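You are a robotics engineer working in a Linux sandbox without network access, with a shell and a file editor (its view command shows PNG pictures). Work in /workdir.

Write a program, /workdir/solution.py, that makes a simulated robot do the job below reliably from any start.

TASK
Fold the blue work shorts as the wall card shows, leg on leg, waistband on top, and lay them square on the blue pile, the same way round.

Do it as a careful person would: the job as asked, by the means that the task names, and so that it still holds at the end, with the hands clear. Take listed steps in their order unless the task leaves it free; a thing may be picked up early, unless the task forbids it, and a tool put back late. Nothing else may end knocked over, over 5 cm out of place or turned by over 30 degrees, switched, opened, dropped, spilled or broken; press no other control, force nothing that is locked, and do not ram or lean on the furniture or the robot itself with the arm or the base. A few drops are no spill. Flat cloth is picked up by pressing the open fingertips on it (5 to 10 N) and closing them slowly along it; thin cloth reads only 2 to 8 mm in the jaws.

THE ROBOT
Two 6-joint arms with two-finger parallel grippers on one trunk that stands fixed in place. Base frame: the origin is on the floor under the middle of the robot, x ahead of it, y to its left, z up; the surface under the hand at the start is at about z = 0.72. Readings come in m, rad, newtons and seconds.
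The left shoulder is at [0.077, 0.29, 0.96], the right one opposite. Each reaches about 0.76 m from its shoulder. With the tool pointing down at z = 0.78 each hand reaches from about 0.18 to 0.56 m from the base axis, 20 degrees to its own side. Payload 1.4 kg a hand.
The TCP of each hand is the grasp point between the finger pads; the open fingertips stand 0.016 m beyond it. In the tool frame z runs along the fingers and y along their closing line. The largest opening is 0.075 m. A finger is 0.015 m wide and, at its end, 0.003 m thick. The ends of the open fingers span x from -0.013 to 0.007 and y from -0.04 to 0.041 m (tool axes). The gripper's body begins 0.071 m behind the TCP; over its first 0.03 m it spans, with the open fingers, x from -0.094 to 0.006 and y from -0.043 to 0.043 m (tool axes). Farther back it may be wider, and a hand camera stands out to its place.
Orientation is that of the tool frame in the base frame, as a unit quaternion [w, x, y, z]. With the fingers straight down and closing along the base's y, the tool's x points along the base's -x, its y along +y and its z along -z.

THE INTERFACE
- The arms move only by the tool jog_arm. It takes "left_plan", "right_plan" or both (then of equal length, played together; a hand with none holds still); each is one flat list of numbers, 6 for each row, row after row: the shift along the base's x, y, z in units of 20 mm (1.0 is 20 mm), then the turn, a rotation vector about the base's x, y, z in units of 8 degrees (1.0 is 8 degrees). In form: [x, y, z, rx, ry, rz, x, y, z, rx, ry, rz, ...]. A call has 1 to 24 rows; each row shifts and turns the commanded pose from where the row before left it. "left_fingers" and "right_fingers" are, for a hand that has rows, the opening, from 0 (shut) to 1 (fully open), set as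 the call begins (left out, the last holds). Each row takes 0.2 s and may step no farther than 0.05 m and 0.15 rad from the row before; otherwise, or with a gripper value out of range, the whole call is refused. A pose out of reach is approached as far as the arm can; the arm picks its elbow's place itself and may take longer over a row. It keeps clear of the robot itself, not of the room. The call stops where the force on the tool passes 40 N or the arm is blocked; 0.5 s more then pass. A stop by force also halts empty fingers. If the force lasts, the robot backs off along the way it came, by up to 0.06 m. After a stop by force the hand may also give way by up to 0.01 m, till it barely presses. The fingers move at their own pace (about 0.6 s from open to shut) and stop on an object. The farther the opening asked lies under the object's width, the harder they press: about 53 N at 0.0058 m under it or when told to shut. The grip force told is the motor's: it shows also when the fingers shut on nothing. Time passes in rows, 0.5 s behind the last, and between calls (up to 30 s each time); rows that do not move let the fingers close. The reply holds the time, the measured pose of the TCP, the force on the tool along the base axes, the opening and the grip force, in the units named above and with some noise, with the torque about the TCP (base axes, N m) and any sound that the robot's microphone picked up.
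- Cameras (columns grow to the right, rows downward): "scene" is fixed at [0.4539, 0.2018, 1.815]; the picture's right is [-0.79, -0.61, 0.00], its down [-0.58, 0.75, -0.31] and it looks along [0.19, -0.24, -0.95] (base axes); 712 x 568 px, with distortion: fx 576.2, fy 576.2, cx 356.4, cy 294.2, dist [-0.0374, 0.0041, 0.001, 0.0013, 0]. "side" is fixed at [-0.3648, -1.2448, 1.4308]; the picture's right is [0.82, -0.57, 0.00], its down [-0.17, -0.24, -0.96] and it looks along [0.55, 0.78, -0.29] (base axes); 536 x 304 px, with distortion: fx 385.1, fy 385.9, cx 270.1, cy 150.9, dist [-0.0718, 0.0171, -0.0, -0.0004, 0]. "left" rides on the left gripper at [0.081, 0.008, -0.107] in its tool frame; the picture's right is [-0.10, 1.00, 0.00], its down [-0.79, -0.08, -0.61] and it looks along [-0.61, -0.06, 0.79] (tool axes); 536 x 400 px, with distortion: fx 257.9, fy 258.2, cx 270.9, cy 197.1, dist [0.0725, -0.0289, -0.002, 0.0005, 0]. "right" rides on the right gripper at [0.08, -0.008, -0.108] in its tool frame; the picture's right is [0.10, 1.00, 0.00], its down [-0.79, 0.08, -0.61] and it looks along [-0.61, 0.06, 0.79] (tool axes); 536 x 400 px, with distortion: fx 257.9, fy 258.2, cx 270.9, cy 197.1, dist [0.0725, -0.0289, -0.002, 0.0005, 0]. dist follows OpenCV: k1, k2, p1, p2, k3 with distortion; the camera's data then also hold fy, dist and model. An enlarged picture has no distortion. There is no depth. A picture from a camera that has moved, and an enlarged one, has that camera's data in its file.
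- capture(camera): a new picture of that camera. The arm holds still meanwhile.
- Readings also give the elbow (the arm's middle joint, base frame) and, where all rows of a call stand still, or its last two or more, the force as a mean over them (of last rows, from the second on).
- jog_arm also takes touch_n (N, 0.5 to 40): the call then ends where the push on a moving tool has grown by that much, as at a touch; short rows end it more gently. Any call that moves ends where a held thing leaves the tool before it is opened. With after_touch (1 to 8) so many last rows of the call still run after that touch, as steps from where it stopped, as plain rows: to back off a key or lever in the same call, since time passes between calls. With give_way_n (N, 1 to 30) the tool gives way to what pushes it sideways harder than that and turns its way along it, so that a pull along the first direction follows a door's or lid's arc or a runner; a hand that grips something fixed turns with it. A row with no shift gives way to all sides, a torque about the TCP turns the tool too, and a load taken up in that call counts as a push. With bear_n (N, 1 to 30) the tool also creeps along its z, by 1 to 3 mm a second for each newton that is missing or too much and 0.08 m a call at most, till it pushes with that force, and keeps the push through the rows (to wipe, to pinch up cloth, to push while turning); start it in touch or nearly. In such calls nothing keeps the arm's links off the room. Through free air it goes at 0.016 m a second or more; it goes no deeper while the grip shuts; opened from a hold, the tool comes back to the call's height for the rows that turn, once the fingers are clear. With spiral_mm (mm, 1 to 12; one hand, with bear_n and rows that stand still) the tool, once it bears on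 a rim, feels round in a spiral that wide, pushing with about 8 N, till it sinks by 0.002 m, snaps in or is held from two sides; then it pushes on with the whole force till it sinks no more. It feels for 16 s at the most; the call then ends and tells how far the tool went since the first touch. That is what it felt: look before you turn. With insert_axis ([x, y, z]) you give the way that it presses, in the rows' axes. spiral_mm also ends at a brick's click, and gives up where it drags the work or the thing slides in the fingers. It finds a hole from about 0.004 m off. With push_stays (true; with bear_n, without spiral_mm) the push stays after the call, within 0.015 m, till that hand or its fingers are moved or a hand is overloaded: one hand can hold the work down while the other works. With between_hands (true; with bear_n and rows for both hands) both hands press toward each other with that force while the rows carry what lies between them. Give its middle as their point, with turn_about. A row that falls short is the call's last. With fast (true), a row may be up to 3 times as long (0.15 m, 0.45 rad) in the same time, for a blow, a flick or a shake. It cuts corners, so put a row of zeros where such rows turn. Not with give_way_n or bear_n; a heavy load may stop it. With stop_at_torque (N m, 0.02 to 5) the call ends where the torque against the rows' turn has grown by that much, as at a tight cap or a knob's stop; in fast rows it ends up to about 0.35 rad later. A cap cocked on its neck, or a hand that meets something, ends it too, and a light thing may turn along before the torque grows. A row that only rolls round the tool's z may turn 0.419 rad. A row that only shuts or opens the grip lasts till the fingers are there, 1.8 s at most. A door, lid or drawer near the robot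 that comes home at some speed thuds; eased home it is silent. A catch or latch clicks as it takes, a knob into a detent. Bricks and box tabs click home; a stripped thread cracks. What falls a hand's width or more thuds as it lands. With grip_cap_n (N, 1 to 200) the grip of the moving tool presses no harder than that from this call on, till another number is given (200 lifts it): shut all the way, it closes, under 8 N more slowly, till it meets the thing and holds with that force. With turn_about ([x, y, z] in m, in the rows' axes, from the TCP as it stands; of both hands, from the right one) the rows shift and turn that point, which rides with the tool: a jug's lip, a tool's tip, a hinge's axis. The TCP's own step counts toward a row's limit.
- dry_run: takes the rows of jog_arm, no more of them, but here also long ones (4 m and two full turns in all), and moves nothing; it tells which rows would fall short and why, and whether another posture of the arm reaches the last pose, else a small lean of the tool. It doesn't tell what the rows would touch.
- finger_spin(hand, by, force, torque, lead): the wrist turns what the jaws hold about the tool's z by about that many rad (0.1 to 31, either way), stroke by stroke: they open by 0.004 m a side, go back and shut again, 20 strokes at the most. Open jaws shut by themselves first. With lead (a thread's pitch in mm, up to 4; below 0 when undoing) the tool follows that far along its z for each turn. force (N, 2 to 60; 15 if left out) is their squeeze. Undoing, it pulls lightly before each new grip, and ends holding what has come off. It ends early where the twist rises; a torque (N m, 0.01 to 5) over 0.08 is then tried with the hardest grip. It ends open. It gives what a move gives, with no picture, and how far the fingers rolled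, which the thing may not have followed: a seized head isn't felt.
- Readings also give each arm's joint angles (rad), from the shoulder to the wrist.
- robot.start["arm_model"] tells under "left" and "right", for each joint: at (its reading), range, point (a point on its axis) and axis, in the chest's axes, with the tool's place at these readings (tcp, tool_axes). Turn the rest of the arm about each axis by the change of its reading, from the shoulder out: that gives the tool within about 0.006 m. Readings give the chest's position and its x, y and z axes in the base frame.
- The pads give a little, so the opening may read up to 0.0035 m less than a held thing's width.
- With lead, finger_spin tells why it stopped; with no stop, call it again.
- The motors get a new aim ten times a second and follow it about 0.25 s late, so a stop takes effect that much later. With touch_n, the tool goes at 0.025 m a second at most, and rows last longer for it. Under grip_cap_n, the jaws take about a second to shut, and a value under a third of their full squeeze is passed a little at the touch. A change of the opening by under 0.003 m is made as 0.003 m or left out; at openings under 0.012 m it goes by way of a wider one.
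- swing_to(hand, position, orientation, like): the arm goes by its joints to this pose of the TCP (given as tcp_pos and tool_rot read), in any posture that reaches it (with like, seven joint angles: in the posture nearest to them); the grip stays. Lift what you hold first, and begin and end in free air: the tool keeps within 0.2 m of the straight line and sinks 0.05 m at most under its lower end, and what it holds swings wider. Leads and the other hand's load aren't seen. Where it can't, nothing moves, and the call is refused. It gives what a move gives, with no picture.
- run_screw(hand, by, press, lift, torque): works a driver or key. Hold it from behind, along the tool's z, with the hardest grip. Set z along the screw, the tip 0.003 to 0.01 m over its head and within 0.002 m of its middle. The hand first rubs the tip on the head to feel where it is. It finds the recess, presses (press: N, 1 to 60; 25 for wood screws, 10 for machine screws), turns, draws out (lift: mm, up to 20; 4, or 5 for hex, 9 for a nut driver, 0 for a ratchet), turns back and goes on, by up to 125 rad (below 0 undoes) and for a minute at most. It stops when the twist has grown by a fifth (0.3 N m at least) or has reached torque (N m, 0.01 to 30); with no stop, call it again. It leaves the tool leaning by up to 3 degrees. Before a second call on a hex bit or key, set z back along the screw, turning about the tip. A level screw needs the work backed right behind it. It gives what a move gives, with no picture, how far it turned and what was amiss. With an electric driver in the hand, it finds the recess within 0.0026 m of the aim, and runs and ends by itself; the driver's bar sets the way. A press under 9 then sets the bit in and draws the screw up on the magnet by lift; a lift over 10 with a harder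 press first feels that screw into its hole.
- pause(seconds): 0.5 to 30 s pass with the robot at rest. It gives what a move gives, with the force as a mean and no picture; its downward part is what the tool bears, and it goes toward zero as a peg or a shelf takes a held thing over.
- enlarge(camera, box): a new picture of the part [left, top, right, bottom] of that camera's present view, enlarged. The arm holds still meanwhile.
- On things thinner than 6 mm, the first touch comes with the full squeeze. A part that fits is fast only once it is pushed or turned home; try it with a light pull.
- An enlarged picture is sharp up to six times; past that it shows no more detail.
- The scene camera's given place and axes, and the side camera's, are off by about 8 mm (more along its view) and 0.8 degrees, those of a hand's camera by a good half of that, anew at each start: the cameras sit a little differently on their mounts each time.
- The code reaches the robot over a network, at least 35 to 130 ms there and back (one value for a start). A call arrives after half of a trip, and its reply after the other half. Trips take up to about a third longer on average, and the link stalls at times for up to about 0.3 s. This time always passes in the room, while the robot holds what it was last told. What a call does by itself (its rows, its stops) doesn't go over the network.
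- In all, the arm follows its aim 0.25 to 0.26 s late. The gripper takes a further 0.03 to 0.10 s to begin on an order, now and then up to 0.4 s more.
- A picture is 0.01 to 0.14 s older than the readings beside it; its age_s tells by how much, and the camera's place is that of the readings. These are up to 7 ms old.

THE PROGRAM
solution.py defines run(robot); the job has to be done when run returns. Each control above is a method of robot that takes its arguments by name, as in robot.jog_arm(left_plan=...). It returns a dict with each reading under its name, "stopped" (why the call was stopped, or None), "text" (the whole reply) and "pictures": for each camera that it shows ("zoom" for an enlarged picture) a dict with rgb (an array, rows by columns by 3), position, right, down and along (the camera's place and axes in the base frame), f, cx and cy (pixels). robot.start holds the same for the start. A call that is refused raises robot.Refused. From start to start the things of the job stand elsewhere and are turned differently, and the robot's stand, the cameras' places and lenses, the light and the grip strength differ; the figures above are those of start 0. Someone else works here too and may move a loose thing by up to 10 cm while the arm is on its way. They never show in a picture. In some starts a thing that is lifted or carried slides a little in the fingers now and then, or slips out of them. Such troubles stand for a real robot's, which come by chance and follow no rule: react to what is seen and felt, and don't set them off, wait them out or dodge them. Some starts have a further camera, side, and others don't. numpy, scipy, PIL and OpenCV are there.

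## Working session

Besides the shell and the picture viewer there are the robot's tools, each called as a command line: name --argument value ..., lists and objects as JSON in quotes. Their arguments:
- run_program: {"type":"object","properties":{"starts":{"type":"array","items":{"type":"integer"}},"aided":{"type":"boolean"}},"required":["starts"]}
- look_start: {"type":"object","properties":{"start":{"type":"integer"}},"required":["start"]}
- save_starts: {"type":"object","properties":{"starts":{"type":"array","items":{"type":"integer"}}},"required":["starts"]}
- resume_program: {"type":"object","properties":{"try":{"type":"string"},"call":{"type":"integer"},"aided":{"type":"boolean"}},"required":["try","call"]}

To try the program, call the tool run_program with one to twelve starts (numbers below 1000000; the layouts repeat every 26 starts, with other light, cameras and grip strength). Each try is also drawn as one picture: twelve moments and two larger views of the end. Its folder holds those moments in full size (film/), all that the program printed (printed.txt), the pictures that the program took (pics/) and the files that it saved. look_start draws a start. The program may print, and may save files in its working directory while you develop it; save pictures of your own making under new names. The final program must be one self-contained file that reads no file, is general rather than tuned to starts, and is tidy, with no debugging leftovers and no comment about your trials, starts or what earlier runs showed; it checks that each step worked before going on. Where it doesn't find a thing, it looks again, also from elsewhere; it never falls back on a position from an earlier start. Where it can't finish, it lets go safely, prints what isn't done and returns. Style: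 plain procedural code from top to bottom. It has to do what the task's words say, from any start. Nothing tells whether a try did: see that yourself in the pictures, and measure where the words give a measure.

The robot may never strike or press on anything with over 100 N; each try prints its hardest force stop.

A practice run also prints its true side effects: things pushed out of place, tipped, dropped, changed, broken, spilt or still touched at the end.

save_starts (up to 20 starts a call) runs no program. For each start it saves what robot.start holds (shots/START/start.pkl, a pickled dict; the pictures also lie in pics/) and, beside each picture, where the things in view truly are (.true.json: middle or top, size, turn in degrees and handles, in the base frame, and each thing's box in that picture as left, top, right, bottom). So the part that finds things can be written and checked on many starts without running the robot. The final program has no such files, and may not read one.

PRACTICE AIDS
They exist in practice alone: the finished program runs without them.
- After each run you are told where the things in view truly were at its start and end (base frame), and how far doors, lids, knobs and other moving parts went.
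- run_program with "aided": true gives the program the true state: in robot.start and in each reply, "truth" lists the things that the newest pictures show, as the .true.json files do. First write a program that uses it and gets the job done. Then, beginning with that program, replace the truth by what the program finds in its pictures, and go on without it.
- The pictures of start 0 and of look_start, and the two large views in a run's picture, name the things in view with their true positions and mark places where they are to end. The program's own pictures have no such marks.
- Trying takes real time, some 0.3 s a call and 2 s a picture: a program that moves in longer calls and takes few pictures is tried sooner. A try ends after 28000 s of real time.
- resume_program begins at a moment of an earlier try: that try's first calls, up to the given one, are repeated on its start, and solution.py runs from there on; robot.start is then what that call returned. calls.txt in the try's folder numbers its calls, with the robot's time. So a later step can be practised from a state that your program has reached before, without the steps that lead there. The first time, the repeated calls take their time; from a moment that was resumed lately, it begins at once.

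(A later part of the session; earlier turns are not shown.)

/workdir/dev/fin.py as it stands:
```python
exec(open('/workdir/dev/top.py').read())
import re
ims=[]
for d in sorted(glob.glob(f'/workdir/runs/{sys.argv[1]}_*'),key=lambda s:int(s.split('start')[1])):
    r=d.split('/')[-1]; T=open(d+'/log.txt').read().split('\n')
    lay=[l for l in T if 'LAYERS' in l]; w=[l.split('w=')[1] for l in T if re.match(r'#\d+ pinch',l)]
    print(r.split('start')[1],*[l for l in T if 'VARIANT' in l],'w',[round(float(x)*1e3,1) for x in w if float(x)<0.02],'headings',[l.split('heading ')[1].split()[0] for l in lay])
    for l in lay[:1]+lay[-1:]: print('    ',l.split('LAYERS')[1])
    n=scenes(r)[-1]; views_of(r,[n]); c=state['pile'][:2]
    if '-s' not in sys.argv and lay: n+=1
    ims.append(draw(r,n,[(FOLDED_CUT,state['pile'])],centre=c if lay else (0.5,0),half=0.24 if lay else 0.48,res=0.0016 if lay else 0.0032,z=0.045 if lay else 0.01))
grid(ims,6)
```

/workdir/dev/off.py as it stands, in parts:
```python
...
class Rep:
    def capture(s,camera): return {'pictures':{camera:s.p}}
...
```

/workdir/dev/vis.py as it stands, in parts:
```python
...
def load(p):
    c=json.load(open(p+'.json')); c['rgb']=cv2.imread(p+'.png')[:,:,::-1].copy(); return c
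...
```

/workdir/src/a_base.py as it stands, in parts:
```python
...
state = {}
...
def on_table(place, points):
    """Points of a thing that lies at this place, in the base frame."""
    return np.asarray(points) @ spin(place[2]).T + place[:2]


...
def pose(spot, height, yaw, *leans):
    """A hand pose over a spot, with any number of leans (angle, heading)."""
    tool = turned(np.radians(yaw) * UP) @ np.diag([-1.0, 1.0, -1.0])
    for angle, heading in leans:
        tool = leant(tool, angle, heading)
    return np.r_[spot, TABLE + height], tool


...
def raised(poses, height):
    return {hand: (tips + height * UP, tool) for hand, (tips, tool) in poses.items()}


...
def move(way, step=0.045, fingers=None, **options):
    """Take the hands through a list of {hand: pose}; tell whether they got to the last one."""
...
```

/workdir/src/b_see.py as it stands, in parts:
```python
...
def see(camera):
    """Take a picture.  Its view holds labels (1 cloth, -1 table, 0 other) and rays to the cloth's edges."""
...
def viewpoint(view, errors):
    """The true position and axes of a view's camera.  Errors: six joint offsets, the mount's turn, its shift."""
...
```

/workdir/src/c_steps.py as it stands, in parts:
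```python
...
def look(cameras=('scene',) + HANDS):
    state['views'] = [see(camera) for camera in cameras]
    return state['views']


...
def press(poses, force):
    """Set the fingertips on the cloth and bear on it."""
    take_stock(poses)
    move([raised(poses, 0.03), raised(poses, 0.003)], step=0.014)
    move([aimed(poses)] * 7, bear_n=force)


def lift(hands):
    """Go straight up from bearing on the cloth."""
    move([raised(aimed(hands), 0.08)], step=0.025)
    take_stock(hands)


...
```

```bash
cd /workdir && cat dev/top.py dev/off.py && python dev/fin.py 037 | grep -v "^    " && python dev/k9.py 037
```

```text
"top.py RUN_startS:n[:shape:x,y,th] ...  calibrated top-down crops with truth corners"
exec(open('/workdir/dev/off.py').read())
def top(v,cx,cy,half=0.3,res=0.0014,z=0.012):
    n=int(2*half/res); g=half-res*np.arange(n); X,Y=np.meshgrid(cx+g,cy+g,indexing='ij'); pos,ax=viewpoint(v,state['errors'])
    a=(np.c_[X.ravel(),Y.ravel(),np.full(X.size,TABLE+z)]-pos)@ax; f=a[:,:2]/np.maximum(a[:,2:],1e-3); r2=(f**2).sum(1,keepdims=True)
    px=f*(1+v['bend'][0]*r2+v['bend'][1]*r2**2)@v['lens'][:2,:2]+v['lens'][:2,2]; px[r2[:,0]>2]=-1; px=px.reshape(n,n,2).astype(np.float32)
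    rgb=v['rgb'].astype(float); m=v['labels']>0; k=95/np.median(rgb[m].mean(1)) if m.any() else 1
    im=cv2.remap(np.clip(rgb[:,:,::-1]*k,0,255).astype(np.uint8),px[...,0],px[...,1],cv2.INTER_CUBIC)
    to=lambda p:(int((half-(p[1]-cy))/res),int((half-(p[0]-cx))/res))
    return im,to
def draw(run,n,places=(),centre=None,half=0.3,res=0.0014,z=0.012):
    v=views_of(run,[n])[0]; t=[t for p in LOG['pics'] if 0<=p['n']-n<=2 for t in p['truth'] or [] if 'own_corners' in t]; fr=LOG.get('frame')
    c=centre if centre is not None else on_table(fr,t[0]['centre'][:2])
    im,to=top(v,*c,half,res,z)
    if t and fr is not None:
        for p,col in zip(on_table(fr,np.array(t[0]['own_corners'])[:,:2]),[(0,255,255),(255,255,0)]*1+[(255,255,0),(0,255,255)]): cv2.circle(im,to(p),3,col,-1)
    for o,pl in places:
        if pl is not None:
            for p in on_table(pl,rim(o)[0]): cv2.circle(im,to(p),1,(0,0,255),-1)
    cv2.putText(im,run.split('start')[1]+' #%d'%n+v['camera'][0],(3,16),0,0.55,(0,0,255),2); return im
def grid(ims,cols):
    ims=ims+[ims[0]*0]*(-len(ims)%cols); cv2.imwrite('/workdir/out/a.png',np.vstack([np.hstack(ims[k:k+cols]) for k in range(0,len(ims),cols)]))
def scenes(run):
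    L=pickle.load(open(f'/workdir/runs/{run}/log.pkl','rb')); return [p['n'] for p in L['pics'] if p['cam']=='scene']
def located(run,who):
    import re
    out=[]
    for l in open(f'/workdir/runs/{run}/log.txt'):
        m=re.match(r'#(\d+) locate (\S+) .*guess \[(.*?)\] -> (?:\[(.*?)\]|None)',l)
        if m and m[2]==who: out.append((int(m[1]),np.array((m[4] or m[3]).split(),float)))
    return out
"offline replay of the views of a run"
import sys,glob,pickle; sys.path.insert(0,'/workdir/dev')
exec(''.join(open(f).read() for f in sorted(glob.glob('/workdir/src/*.py'))))
np.set_printoptions(precision=3,suppress=True,linewidth=200)
class Rep:
    def capture(s,camera): return {'pictures':{camera:s.p}}
def views_of(run,ns):
    global LOG
    LOG=pickle.load(open(f'/workdir/runs/{run}/log.pkl','rb')); out=[]; r=Rep()
    for p in LOG['pics']:
        if p['n'] in ns:
            state.update(LOG['states'][p['n']][0],robot=r,reply=p['reply']); r.p=dict(p['pic'],rgb=cv2.imdecode(p['pic']['rgb'],1)); v=see(p['cam']); v['rgb']=r.p['rgb']; v['n']=p['n']; out.append(v)
    return out
def paint(v,shapes=()):
    im=cv2.convertScaleAbs(v['rgb'][:,:,::-1],alpha=190/np.percentile(v['rgb'],90)).astype(float)
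    im[v['labels']>0]=im[v['labels']>0]*0.7+[70,0,0]; im[v['labels']<0]=im[v['labels']<0]*0.7+[0,60,0]; im=np.ascontiguousarray(im.astype(np.uint8))
    pos,ax=viewpoint(v,state['errors'])
    for shape,place in shapes:
        if place is None: continue
        for o,h in shape:
            P=on_table(place,rim(o)[0]); a=(np.c_[P,np.full(len(P),TABLE+h)]-pos)@ax; a=a[(a[:,2]>0.02)&(np.hypot(a[:,0],a[:,1])<1.4*a[:,2])]
            if len(a):
                for x,y in cv2.projectPoints(a,np.zeros(3),np.zeros(3),v['lens'],v['bend'])[0][:,0]: cv2.circle(im,(int(x),int(y)),1,(0,0,255),-1)
    cv2.putText(im,'#%d'%v['n'],(3,16),0,0.55,(0,0,255),2); return im
def sheet(ims,cols,w=600):
    ims=[cv2.resize(i,(w,int(w*0.78)),interpolation=cv2.INTER_AREA) for i in ims]; ims+=[ims[0]*0]*(-len(ims)%cols)
    cv2.imwrite('/workdir/out/a.png',np.vstack([np.hstack(ims[k:k+cols]) for k in range(0,len(ims),cols)]))
1 w [2.9, 2.3, 9.9, 7.4] headings ['-25.4', '-54.6', '-46.7', '1.7', '1.5', '1.2']
3 w [2.9, 2.1, 8.2, 7.7] headings ['-16.5', '-40.4', '-38.8', '2.1', '1.8', '1.8']
4 w [2.9, 2.6, 8.1, 6.8] headings ['-20.8', '-48.6', '-35.4', '2.2', '2.2', '1.8']
5 w [2.9, 2.1, 8.3, 6.2] headings ['-23.3', '-45.8', '-38.8', '1.9', '1.9', '1.5']
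6 w [2.7, 2.1, 10.0, 6.7] headings ['-23.8', '-48.3', '-43.8', '2.7', '2.6', '2.5']
7 w [2.7, 2.0, 8.6, 8.6] headings ['-23.5', '-34.0', '-28.6', '-1.4', '-1.4', '-1.5']
10 w [2.7, 1.9, 8.7, 7.6] headings ['-21.7', '-31.5', '-26.9', '0.3', '0.1', '0.0']
11 w [2.9, 2.6, 8.2, 8.6] headings ['-15.8', '-39.2', '-35.2', '5.0', '5.1', '5.1']
13 w [2.8, 2.8, 6.7, 8.4] headings ['-21.2', '-29.9', '-24.1', '-6.4', '-6.6', '-6.6']
14 w [2.8, 2.2, 7.3, 8.7] headings ['-24.3', '-27.4', '-20.2', '-2.4', '-2.6', '-2.6']
17 w [2.9, 2.2, 6.9, 8.6] headings ['-24.4', '-45.6', '-42.4', '3.2', '3.2', '3.2']
19 w [3.1, 2.0, 7.8, 6.1] headings ['-21.5', '-43.5', '-42.9', '1.0', '1.0', '0.7']
1 grip-corner [-29. -10.] [ 37. -10.] land [ 451. -178.] [  35. -289.] | A [-2.  7.] B [ 4. 14.]
3 grip-corner [-26.  -3.] [35. -6.] land [ 451. -176.] [  39. -289.] | A [-5.  5.] B [ 2. 17.]
4 grip-corner [-32.  -6.] [43. -8.] land [ 449. -176.] [  39. -286.] | A [-5. -1.] B [11. -1.]
5 grip-corner [-30. -12.] [27. -7.] land [ 448. -175.] [  38. -293.] | A [-4.  6.] B [ 3. 20.]
6 grip-corner [-30.  -4.] [ 38. -10.] land [ 453. -177.] [  39. -289.] | A [-1.  6.] B [ 0. 20.]
7 grip-corner [-26.  -4.] [30. -8.] land [ 452. -177.] [  33. -296.] | A [-3.  7.] B [ 3. 18.]
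10 grip-corner [-27.  -1.] [43. -6.] land [ 448. -186.] [  35. -280.] | A [-3.  4.] B [-2. 21.]
11 grip-corner [-29.  -5.] [41. -5.] land [ 450. -174.] [  34. -277.] | A [ 1. 16.] B [11. 14.]
13 grip-corner [-26.  -2.] [35. -6.] land [ 446. -179.] [  39. -282.] | A [-2. 11.] B [10. 18.]
14 grip-corner [-27.  -6.] [ 28. -17.] land [ 454. -175.] [  38. -302.] | A [-4.  3.] B [ 6. 18.]
17 grip-corner [-29.  -9.] [ 33. -14.] land [ 451. -181.] [  37. -295.] | A [-5. -0.] B [ 3. 16.]
19 grip-corner [-28.  -1.] [38. -6.] land [ 450. -172.] [  39. -286.] | A [-4. 15.] B [ 2. 21.]
```

View /workdir/out/a.png

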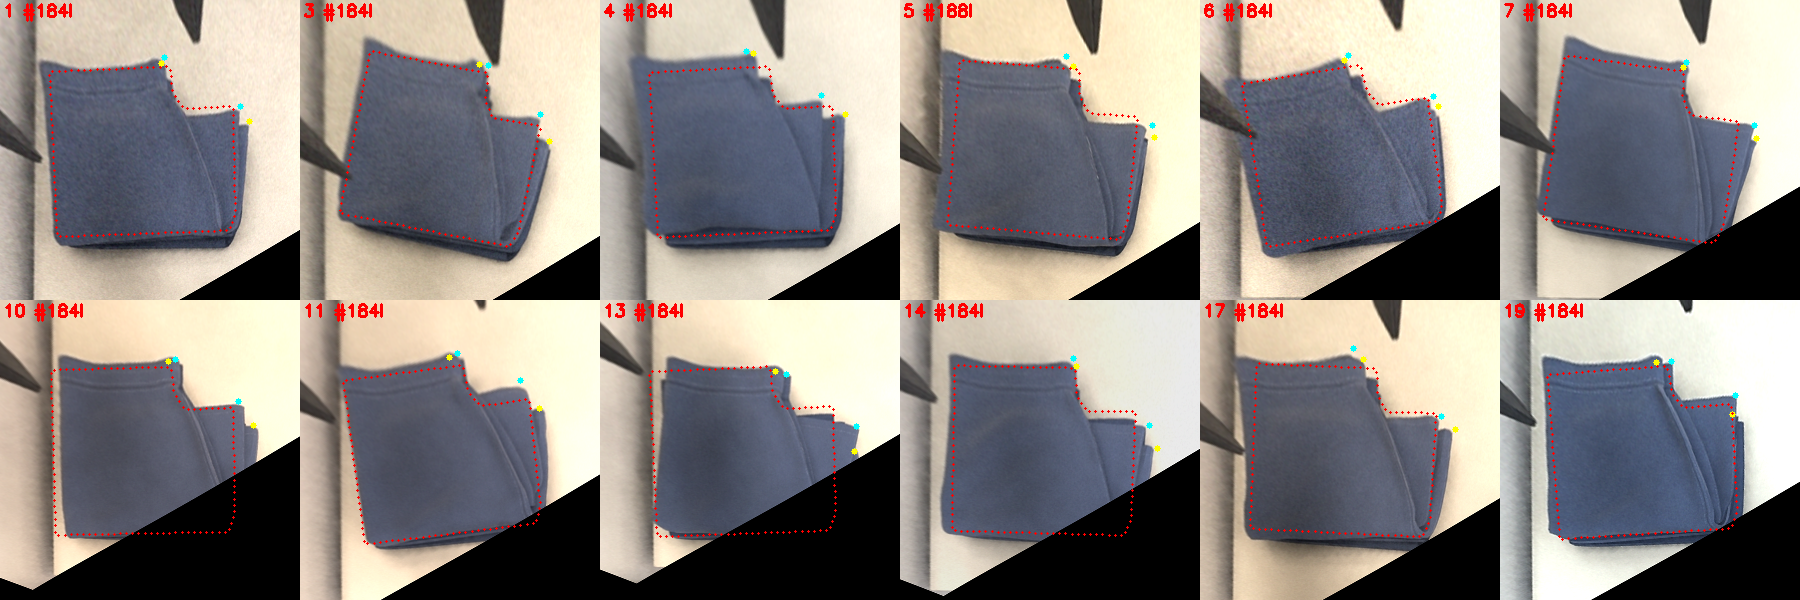

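```bash
cd /workdir && ls out pics dev | head -120; ls runs | wc -l
```

```text
dev:
card.py
data.py
dbg.py
e1.py
e10.py
e11.py
e12.py
e13.py
e2.py
e3.py
e4.py
e5.py
e6.py
e7.py
e8.py
e9.py
fake.py
fin.py
k1.py
k2.py
k3.py
k4.py
k5.py
k6.py
k7.py
k8.py
k9.py
keys.pkl
kin.py
lay.py
lay2.py
lib0.py
mk.py
mktows.py
off.py
orth.py
seg.py
sheet.py
t1.py
t2.py
t3.py
t4.py
t5.py
t6.py
t7.py
t8.py
top.py
tow.py
towdata.py
v.py
view.py
vis.py
x1.py
x2.py
x3.py
x4.py
x5.py
y1.py
y2.py
y3.py

out:
a.png
b.png
card.png
fits.pkl
sheet_left.png
sheet_scene.png
shorts_pts.npy
t4.txt
tows.pkl

pics:
109
```

View /workdir/runs/037_start10/film.png

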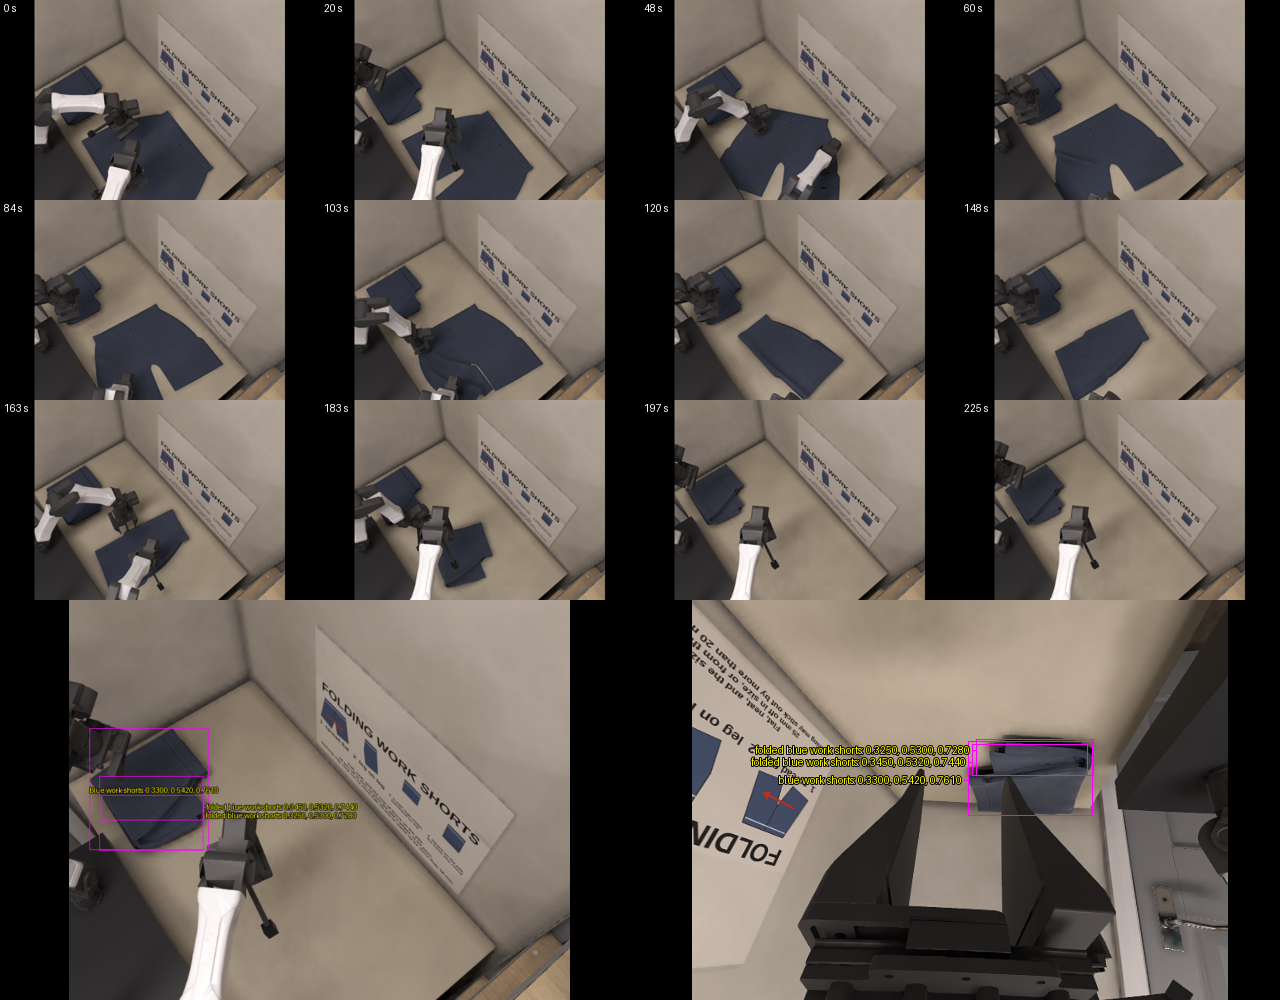

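View /workdir/out/card.png

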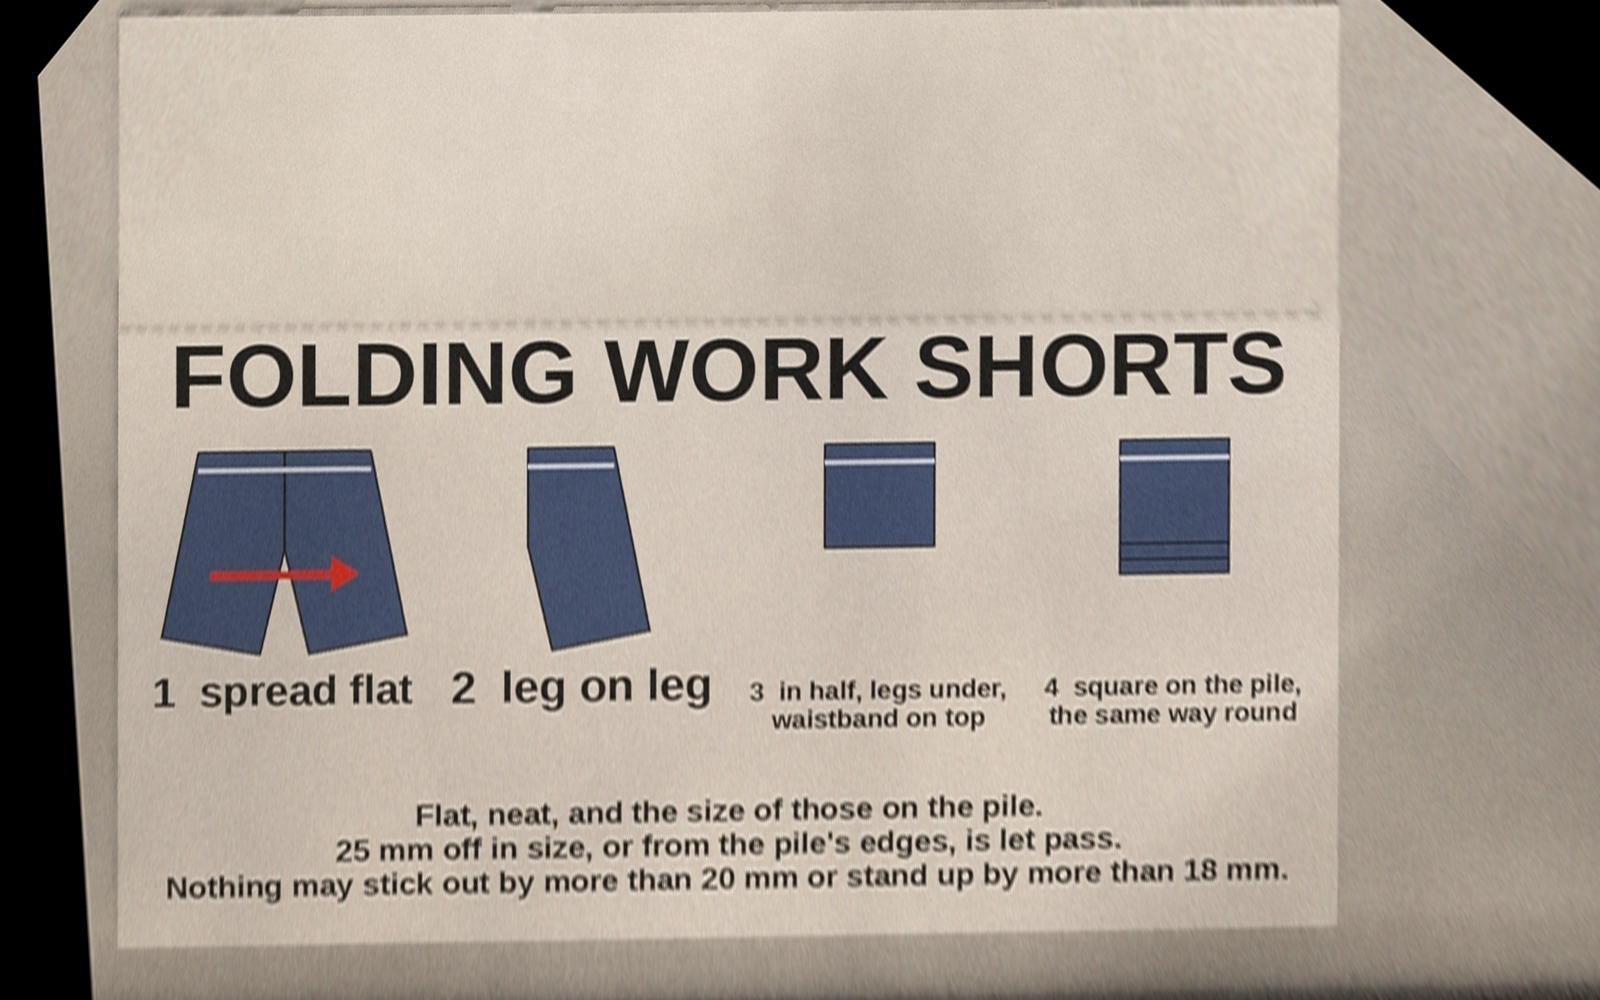

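```bash
cd /workdir && cat > dev/z1.py <<'EOF'
def profile():
    P=state['pile']
    move([{'right':pose(on_table(P,(-0.05,-0.33)),0.16,P[2]+90,(40,P[2]+90))},{'right':pose(on_table(P,(-0.05,-0.27)),0.05,P[2]+90,(45,P[2]+90))}],fingers=1)
    state['robot'].capture(camera='right')
def entry():
    P=state['pile']; profile(); look(['right'])
    for u,v,F in ((-0.112,0.14,12),(-0.112,0.09,12),(-0.112,0.04,12),(-0.112,-0.01,12),(-0.112,-0.06,12),(-0.10,-0.11,12),(-0.112,0.14,25),(-0.112,0.09,25),(-0.112,0.04,25),(-0.112,-0.01,25),(-0.112,-0.06,25),(-0.10,-0.11,25)):
        p={'left':pose(on_table(P,(u,v)),0.045,P[2]+90,(15,P[2]+90),(10,P[2]+180))}
        move([raised(p,0.06)],fingers=0); press(p,F); lift(p); look(['right'])
    move([{'left': pose((0.26, P[1] - 0.1), 0.31, 35, (18, 30))}],fingers=1); look()
EOF
python dev/mk.py dev dev/z1.py 037_start4:165 037_start19:165 037_start1:165 && sed -n 160,168p runs/037_start4/calls.txt | cut -c1-200
```

```text
160 202.4 s capture
161 203.7 s jog_arm
162 207.3 s jog_arm
163 207.4 s capture
164 207.6 s capture
165 207.7 s capture
166 210.2 s jog_arm
167 211.8 s jog_arm
168 213.8 s jog_arm
```

resume_program --try "037_start4" --call 165 --aided true

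```text
start 4: the program ran to its end; ended at 290 s after 67 calls; force stops 0; side effects: none; picture: runs/038_start4/film.png
truly, at the start (base frame, m): blue work shorts middle [0.503, 0.071, 0.723], its own corners (two of the hem, then the upper outer ends) [[0.268, 0.39, 0.727], [0.262, -0.244, 0.726], [0.743, -0.13, 0.727], [0.746, 0.263, 0.731]], the middle of its top edge [0.745, 0.069, 0.722], 100% lying open; folded blue work shorts middle [0.471, 0.628, 0.744], turned -86.0 degrees; folded blue work shorts middle [0.452, 0.627, 0.728], turned -89.0 degrees
truly, at the end (base frame, m): blue work shorts middle [0.464, 0.67, 0.76], its own corners (two of the hem, then the upper outer ends) [[0.514, 0.477, 0.762], [0.549, 0.513, 0.757], [0.624, 0.633, 0.752], [0.618, 0.622, 0.767]], the middle of its top edge [0.606, 0.813, 0.765], 33% lying open; folded blue work shorts middle [0.471, 0.628, 0.744], turned -86.0 degrees; folded blue work shorts middle [0.452, 0.627, 0.728], turned -89.0 degrees; door lever middle [-0.011, 0.866, 1.021], turned to -0.0 degrees (shut 0.0, open 40.0)
truly, parts that move: door lever turns from 0 (shut) to 40 (open) degrees: -0 at the start, -0 to -0 on the way, -0 at the end
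# 166 profile False ['right hand out of reach, approached as far as the arm can: row 8 (row 8: the arm is stretched; short by 0.006 m and 0.017 rad)']
```

```bash
cd /workdir && grep -E "LAYERS" runs/038_start4/log.txt | cut -c1-200; grep -E " press " runs/038_start4/log.txt | cut -c1-200 | awk 'NR%2==0'; python - <<'EOF'
import pickle,cv2,numpy as np
L=pickle.load(open('/workdir/runs/038_start4/log.pkl','rb'))
ps=[p for p in L['pics'] if p['cam']=='right']
print(L['truth'])
ims=[]
for k in (0,7,13):
    im=cv2.imdecode(ps[k]['pic']['rgb'],1)[:,:,::-1]; im=cv2.convertScaleAbs(im,alpha=200/np.percentile(im,80))[::-1,::-1]
    ims.append(cv2.resize(im,None,fx=1.2,fy=1.2))
cv2.imwrite('/workdir/out/a.png',np.hstack(ims))
EOF
```

```text
#168 LAYERS hitch [-230.  -66.] B-B' [-37. -34.] A-A' [ -4. -11.] B' [  55. -143.] edges [14.  3. 15. 21.] heading 2.2 top 0.788
#173 LAYERS hitch [-114.  151.] B-B' [-36. -34.] A-A' [ -5. -11.] B' [  55. -144.] edges [12.  4. 15. 21.] heading 1.7 top 0.787
#178 LAYERS hitch [-115.   92.] B-B' [-35. -34.] A-A' [ -5. -11.] B' [  55. -144.] edges [12.  4. 15. 21.] heading 1.5 top 0.787
#183 LAYERS hitch [-117.   45.] B-B' [-36. -33.] A-A' [ -5. -11.] B' [  55. -144.] edges [12.  4. 15. 21.] heading 1.5 top 0.786
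#188 LAYERS hitch [-118.   -7.] B-B' [-36. -33.] A-A' [ -5. -12.] B' [  55. -144.] edges [12.  4. 15. 21.] heading 1.5 top 0.786
#193 LAYERS hitch [-115.  -57.] B-B' [-35. -33.] A-A' [ -5. -12.] B' [  54. -144.] edges [11.  4. 15. 21.] heading 1.4 top 0.786
#198 LAYERS hitch [-106. -103.] B-B' [-35. -34.] A-A' [ -5. -12.] B' [  54. -144.] edges [11.  3. 15. 21.] heading 1.4 top 0.786
#203 LAYERS hitch [-115.  154.] B-B' [-36. -33.] A-A' [ -6. -12.] B' [  54. -145.] edges [ 9.  5. 14. 21.] heading 0.8 top 0.785
#208 LAYERS hitch [-116.  104.] B-B' [-36. -33.] A-A' [ -6. -12.] B' [  54. -145.] edges [ 8.  5. 14. 21.] heading 0.7 top 0.784
#213 LAYERS hitch [-119.   48.] B-B' [-36. -33.] A-A' [ -6. -12.] B' [  54. -145.] edges [ 7.  5. 14. 21.] heading 0.7 top 0.785
#218 LAYERS hitch [-118.   -1.] B-B' [-37. -33.] A-A' [ -7. -11.] B' [  54. -145.] edges [ 7.  5. 14. 21.] heading 0.5 top 0.785
#223 LAYERS hitch [-120.  -49.] B-B' [-37. -33.] A-A' [ -7. -11.] B' [  54. -145.] edges [ 7.  5. 14. 21.] heading 0.4 top 0.785
#228 LAYERS hitch [-108. -100.] B-B' [-38. -33.] A-A' [ -7. -11.] B' [  54. -145.] edges [ 7.  5. 14. 21.] heading 0.4 top 0.785
#232 LAYERS hitch [-212.  -83.] B-B' [-38. -33.] A-A' [ -7. -11.] B' [  54. -145.] edges [ 7.  5. 14. 21.] heading 0.4 top 0.785
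#171 press        t=216.6 l p=[0.343 0.778 0.765] e=[-1. 14. -3.] r=[ 1.  0. -0.] z=[-0.11  0.39 -0.91] F=[-2.4, -5.6, 6.1] w=0.0
#176 press        t=222.8 l p=[0.345 0.715 0.762] e=[-1.  0. -6.] r=[-0.  0. -1.] z=[-0.18  0.25 -0.95] F=[-2.5, -4.5, 6.3] w=0.0
#181 press        t=228.8 l p=[0.347 0.67  0.763] e=[-3.  6. -5.] r=[ 1. -0. -0.] z=[-0.18  0.26 -0.95] F=[0.2, -2.4, 6.3] w=0.0
#186 press        t=235.0 l p=[0.351 0.618 0.762] e=[-3.  3. -6.] r=[ 1. -1. -1.] z=[-0.17  0.26 -0.95] F=[2.6, -0.3, 6.4] w=0.0
#191 press        t=241.2 l p=[0.358 0.568 0.762] e=[ 0.  3. -6.] r=[ 0. -1. -1.] z=[-0.17  0.25 -0.95] F=[-1.7, -2.8, 8.9] w=0.0
#196 press        t=247.4 l p=[0.372 0.52  0.756] e=[ -1.   4. -12.] r=[-0. -1. -1.] z=[-0.17  0.25 -0.95] F=[0.8, -1.8, 8.7] w=0.0
#201 press        t=254.6 l p=[0.343 0.777 0.764] e=[ 0. 13. -4.] r=[ 0. -0. -1.] z=[-0.1   0.38 -0.92] F=[-2.8, -6.5, 10.3] w=0.0
#206 press        t=260.8 l p=[0.343 0.724 0.761] e=[-4. 10. -7.] r=[ 1. -1. -1.] z=[-0.17  0.26 -0.95] F=[-0.7, -3.5, 8.9] w=0.0
#211 press        t=267.1 l p=[0.347 0.67  0.761] e=[-4.  6. -7.] r=[ 0. -1. -1.] z=[-0.17  0.25 -0.95] F=[-2.5, -4.8, 10.9] w=0.0
#216 press        t=273.3 l p=[0.353 0.621 0.762] e=[-1.  6. -6.] r=[-0. -1. -1.] z=[-0.17  0.25 -0.95] F=[-1.0, -6.0, 11.9] w=0.0
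#221 press        t=279.5 l p=[0.355 0.57  0.76 ] e=[-3.  5. -8.] r=[-0. -0. -1.] z=[-0.18  0.24 -0.95] F=[-2.3, -4.5, 14.1] w=0.0
#226 press        t=286.0 l p=[0.369 0.521 0.756] e=[ -4.   6. -12.] r=[-0. -1. -1.] z=[-0.17  0.24 -0.96] F=[-0.2, -3.2, 12.2] w=0.0
{'name': 'blue work shorts', 'centre': [0.464, 0.67, 0.76], 'corners': [[0.347, 0.507, 0.759], [0.549, 0.513, 0.757], [0.604, 0.817, 0.757], [0.339, 0.786, 0.764]], 'top_z': 0.785, 'own_corners': [[0.514, 0.477, 0.762], [0.549, 0.513, 0.757], [0.624, 0.633, 0.752], [0.618, 0.622, 0.767]], 'lies_open': 0.33, 'neck': [0.606, 0.813, 0.765]}
```

View /workdir/out/a.png

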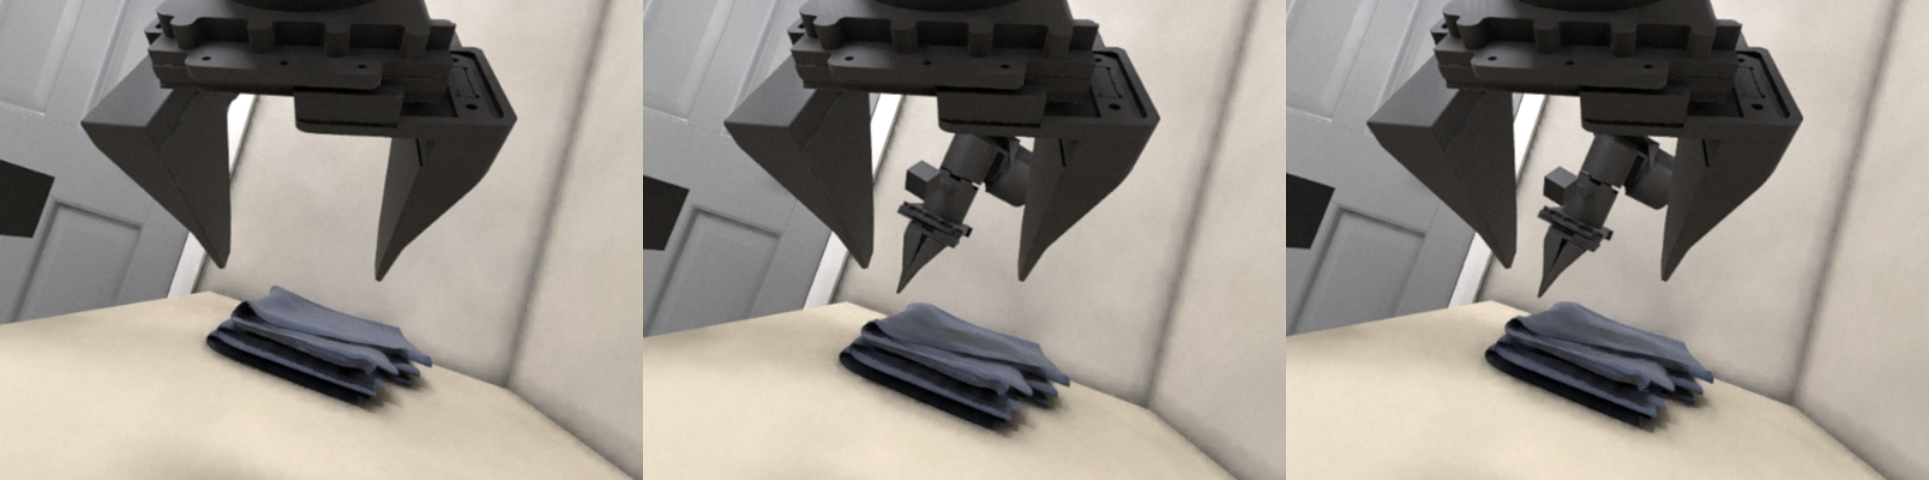

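```bash
cd /workdir && cat > dev/z1.py <<'EOF'
def zoom(cam,tag):
    v=see(cam); pos,ax=viewpoint(v,state['errors']); P=state['pile']
    pts=np.c_[on_table(P,[(-.16,-.18),(.16,-.18),(.16,.18),(-.16,.18)]*2),[0.72]*4+[0.80]*4]; a=(pts-pos)@ax
    px=cv2.projectPoints(a,np.zeros(3),np.zeros(3),v['lens'],v['bend'])[0][:,0]
    box=[int(x) for x in np.r_[np.maximum(px.min(0),0),np.minimum(px.max(0),(535,399))]]
    r=state['robot'].r.enlarge(camera=cam,box=box)['pictures']; cv2.imwrite(f'z_{tag}.png',list(r.values())[-1]['rgb'][::-1,::-1,::-1] if 'zoom' not in r else r['zoom']['rgb'][::-1,::-1,::-1])
def profile():
    P=state['pile']
    move([{'right':pose(on_table(P,(-0.05,-0.36)),0.16,P[2]+90,(40,P[2]+90))},{'right':pose(on_table(P,(-0.05,-0.33)),0.05,P[2]+90,(55,P[2]+90))}],fingers=1)
def entry():
    P=state['pile']; profile(); look(['right']); zoom('right','a')
    for u,v,F in ((-0.112,0.14,12),(-0.09,0.11,20),(-0.085,0.05,20),(-0.085,-0.01,20),(-0.085,-0.07,20),(-0.04,0.14,20),(0.03,0.14,20),(0.0,-0.05,20)):
        p={'left':pose(on_table(P,(u,v)),0.04,P[2]+90,(15,P[2]+90),(10,P[2]+180))}
        move([raised(p,0.06)],fingers=0); press(p,F); lift(p); look(['right'])
    move([{'left': pose((0.26, P[1] - 0.1), 0.31, 35, (18, 30))}],fingers=1); look(); zoom('right','b'); zoom('left','c')
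    move([{'left': pose(on_table(P,(-0.2,0.0)), 0.2, P[2], (25, P[2]))},{'left': pose(on_table(P,(-0.18,0.0)), 0.09, P[2], (30, P[2]))}]); zoom('left','d')
EOF
python dev/mk.py dev dev/z1.py 037_start4:165 037_start19:165 037_start1:165
```

```text
(no output)
```

resume_program --try "037_start4" --call 165 --aided true

```text
start 4: the program ran to its end; ended at 270 s after 55 calls; force stops 0; side effects: none; picture: runs/039_start4/film.png
truly, at the start (base frame, m): blue work shorts middle [0.503, 0.071, 0.723], its own corners (two of the hem, then the upper outer ends) [[0.268, 0.39, 0.727], [0.262, -0.244, 0.726], [0.743, -0.13, 0.727], [0.746, 0.263, 0.731]], the middle of its top edge [0.745, 0.069, 0.722], 100% lying open; folded blue work shorts middle [0.471, 0.628, 0.744], turned -86.0 degrees; folded blue work shorts middle [0.452, 0.627, 0.728], turned -89.0 degrees
truly, at the end (base frame, m): blue work shorts middle [0.467, 0.679, 0.76], its own corners (two of the hem, then the upper outer ends) [[0.511, 0.48, 0.762], [0.547, 0.517, 0.757], [0.623, 0.639, 0.753], [0.619, 0.649, 0.772]], the middle of its top edge [0.611, 0.826, 0.736], 31% lying open; folded blue work shorts middle [0.471, 0.628, 0.744], turned -86.0 degrees; folded blue work shorts middle [0.452, 0.627, 0.728], turned -89.0 degrees; door lever middle [-0.011, 0.866, 1.021], turned to -0.0 degrees (shut 0.0, open 40.0)
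truly, parts that move: door lever turns from 0 (shut) to 40 (open) degrees: -0 at the start, -0 to -0 on the way, -0 at the end
# 197 lift False []
```

```bash
cd /workdir && grep -E "LAYERS" runs/039_start4/log.txt | cut -c1-200; grep -E " press | lift " runs/039_start4/log.txt | cut -c1-200; ls runs/039_start4; python - <<'EOF'
import cv2,numpy as np,glob
fs=sorted(glob.glob('/workdir/runs/039_start4/**/z_*.png',recursive=True)); print(fs)
ims=[]
for f in fs:
    im=cv2.imread(f); im=cv2.convertScaleAbs(im,alpha=220/np.percentile(im,90)); s=900/im.shape[1]; im=cv2.resize(im,None,fx=s,fy=s); c=np.zeros((520,900,3),np.uint8); c[:min(520,im.shape[0])]=im[:520]; ims.append(c)
cv2.imwrite('/workdir/out/a.png',np.vstack([np.hstack(ims[:2]),np.hstack(ims[2:])]))
EOF
```

```text
#167 LAYERS hitch [-230.  -66.] B-B' [-37. -34.] A-A' [ -4. -11.] B' [  55. -143.] edges [14.  3. 15. 21.] heading 2.2 top 0.788
#173 LAYERS hitch [-116.  151.] B-B' [-36. -35.] A-A' [ -5. -11.] B' [  55. -144.] edges [12.  3. 15. 21.] heading 1.9 top 0.787
#178 LAYERS hitch [-94. 122.] B-B' [-36. -33.] A-A' [ -5. -11.] B' [  54. -145.] edges [10.  5. 15. 21.] heading 1.2 top 0.786
#183 LAYERS hitch [-92.  55.] B-B' [-36. -33.] A-A' [ -5. -11.] B' [  54. -145.] edges [10.  5. 15. 21.] heading 1.2 top 0.783
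#188 LAYERS hitch [-93.  -6.] B-B' [-36. -33.] A-A' [ -5. -11.] B' [  54. -145.] edges [10.  5. 15. 21.] heading 1.2 top 0.783
#193 LAYERS hitch [-89. -65.] B-B' [-36. -34.] A-A' [ -5. -11.] B' [  54. -144.] edges [10.  5. 15. 21.] heading 1.2 top 0.783
#198 LAYERS hitch [-39. 163.] B-B' [-38. -35.] A-A' [-6.  2.] B' [  55. -148.] edges [18.  8. 14. 27.] heading -0.8 top 0.789
#203 LAYERS hitch [ 39. 163.] B-B' [-38. -35.] A-A' [-3. 10.] B' [  54. -149.] edges [19.  8. 15. 31.] heading -0.6 top 0.789
#208 LAYERS hitch [ -3. -40.] B-B' [-38. -35.] A-A' [-3. 10.] B' [  54. -149.] edges [19.  8. 16. 30.] heading -0.7 top 0.789
#212 LAYERS hitch [-212.  -82.] B-B' [-38. -35.] A-A' [-3. 10.] B' [  54. -149.] edges [19.  8. 16. 30.] heading -0.7 top 0.789
#170 press        t=214.9 l p=[0.342 0.77  0.773] e=[-1.  6. 10.] r=[ 1. -0.  1.] z=[-0.11  0.38 -0.92] F=[0.1, 0.3, 2.5] w=0.0
#171 press        t=216.9 l p=[0.342 0.779 0.765] e=[-1. 15.  2.] r=[ 1. -0.  0.] z=[-0.11  0.39 -0.91] F=[-2.8, -4.7, 7.6] w=0.0
#172 lift         t=218.3 l p=[0.338 0.775 0.811] e=[ -5.  11. -32.] r=[-0.  1.  0.] z=[-0.1   0.41 -0.91] F=[5.1, 6.2, 0.0] w=0.0
#175 press        t=221.1 l p=[0.369 0.737 0.774] e=[ 2.  1. 11.] r=[ 1. -1.  0.] z=[-0.11  0.34 -0.93] F=[-2.0, -1.5, 1.5] w=0.0
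#176 press        t=223.1 l p=[0.369 0.745 0.766] e=[2. 9. 3.] r=[ 1. -1. -2.] z=[-0.11  0.34 -0.93] F=[-2.7, -6.9, 10.4] w=0.0
#177 lift         t=224.6 l p=[0.362 0.748 0.806] e=[ -5.  12. -37.] r=[-0. -0. -0.] z=[-0.07  0.4  -0.91] F=[-0.1, -0.5, -0.7] w=0.0
#180 press        t=227.3 l p=[0.376 0.676 0.772] e=[-0. -1.  9.] r=[-0.  0.  0.] z=[-0.19  0.25 -0.95] F=[0.4, 0.3, 3.1] w=0.0
#181 press        t=229.3 l p=[0.375 0.68  0.764] e=[-2.  3.  1.] r=[-0. -0. -1.] z=[-0.18  0.25 -0.95] F=[0.1, -3.4, 12.3] w=0.0
#182 lift         t=230.7 l p=[0.369 0.681 0.8  ] e=[ -7.   4. -43.] r=[-1.  0. -0.] z=[-0.16  0.27 -0.95] F=[-1.0, -0.4, -1.4] w=0.0
#185 press        t=233.6 l p=[0.379 0.614 0.77 ] e=[-1. -2.  7.] r=[ 0. -0.  0.] z=[-0.19  0.25 -0.95] F=[0.0, 0.3, 1.7] w=0.0
#186 press        t=235.6 l p=[0.376 0.618 0.762] e=[-4.  1. -1.] r=[-0. -0. -1.] z=[-0.17  0.24 -0.95] F=[-1.4, -5.4, 12.0] w=0.0
#187 lift         t=237.1 l p=[0.372 0.62  0.807] e=[ -8.   4. -36.] r=[-1. -0. -0.] z=[-0.18  0.24 -0.95] F=[-0.1, -0.2, -1.9] w=0.0
#190 press        t=239.8 l p=[0.388 0.556 0.767] e=[ 3. -1.  4.] r=[ 0. -0. -0.] z=[-0.18  0.25 -0.95] F=[-0.1, 0.5, 1.9] w=0.0
#191 press        t=241.8 l p=[0.385 0.56  0.76 ] e=[ 0.  3. -3.] r=[ 0. -1. -1.] z=[-0.17  0.25 -0.95] F=[-1.6, -3.6, 13.2] w=0.0
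#192 lift         t=243.3 l p=[0.381 0.561 0.804] e=[ -4.   5. -39.] r=[-0. -0. -0.] z=[-0.18  0.24 -0.95] F=[-0.5, -0.1, -1.7] w=0.0
#195 press        t=246.8 l p=[0.417 0.774 0.768] e=[2. 5. 5.] r=[ 1. -0.  0.] z=[ 0.02  0.53 -0.85] F=[0.2, 0.8, 2.6] w=0.0
#196 press        t=248.8 l p=[0.422 0.804 0.751] e=[  7.  35. -12.] r=[ 3. -2.  0.] z=[ 0.04  0.56 -0.83] F=[-0.7, -0.1, 4.0] w=0.0
#197 lift         t=250.2 l p=[0.415 0.793 0.798] e=[ -0.  23. -45.] r=[ 2. -1.  0.] z=[ 0.03  0.55 -0.84] F=[-2.5, -4.3, -0.5] w=0.0
#200 press        t=253.2 l p=[0.487 0.774 0.774] e=[ 2. -1. 11.] r=[ 0. -1. -0.] z=[ 0.16  0.63 -0.76] F=[1.1, 0.1, 1.5] w=0.0
#201 press        t=255.2 l p=[0.5   0.808 0.758] e=[15. 34. -5.] r=[ 3. -3.  0.] z=[ 0.18  0.66 -0.73] F=[-8.5, -8.0, 3.2] w=0.0
#202 lift         t=256.6 l p=[0.492 0.798 0.814] e=[  7.  24. -29.] r=[ 1. -0.  0.] z=[ 0.15  0.63 -0.76] F=[-2.3, -2.7, 0.1] w=0.0
#205 press        t=260.1 l p=[0.47  0.584 0.769] e=[1. 1. 6.] r=[ 0. -0.  0.] z=[-0.14  0.28 -0.95] F=[0.5, 1.0, 1.8] w=0.0
#206 press        t=262.1 l p=[0.468 0.587 0.76 ] e=[-1.  5. -3.] r=[-0. -1. -1.] z=[-0.13  0.27 -0.95] F=[0.2, -3.0, 11.4] w=0.0
#207 lift         t=263.5 l p=[0.464 0.592 0.799] e=[ -4.  10. -44.] r=[-1. -0. -0.] z=[-0.1   0.29 -0.95] F=[-2.0, -0.9, -0.7] w=0.0
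calls.txt
film
film.png
log.pkl
log.txt
pics
printed.txt
solution.py
z_a.png
z_b.png
z_c.png
z_d.png
['/workdir/runs/039_start4/z_a.png', '/workdir/runs/039_start4/z_b.png', '/workdir/runs/039_start4/z_c.png', '/workdir/runs/039_start4/z_d.png']
```

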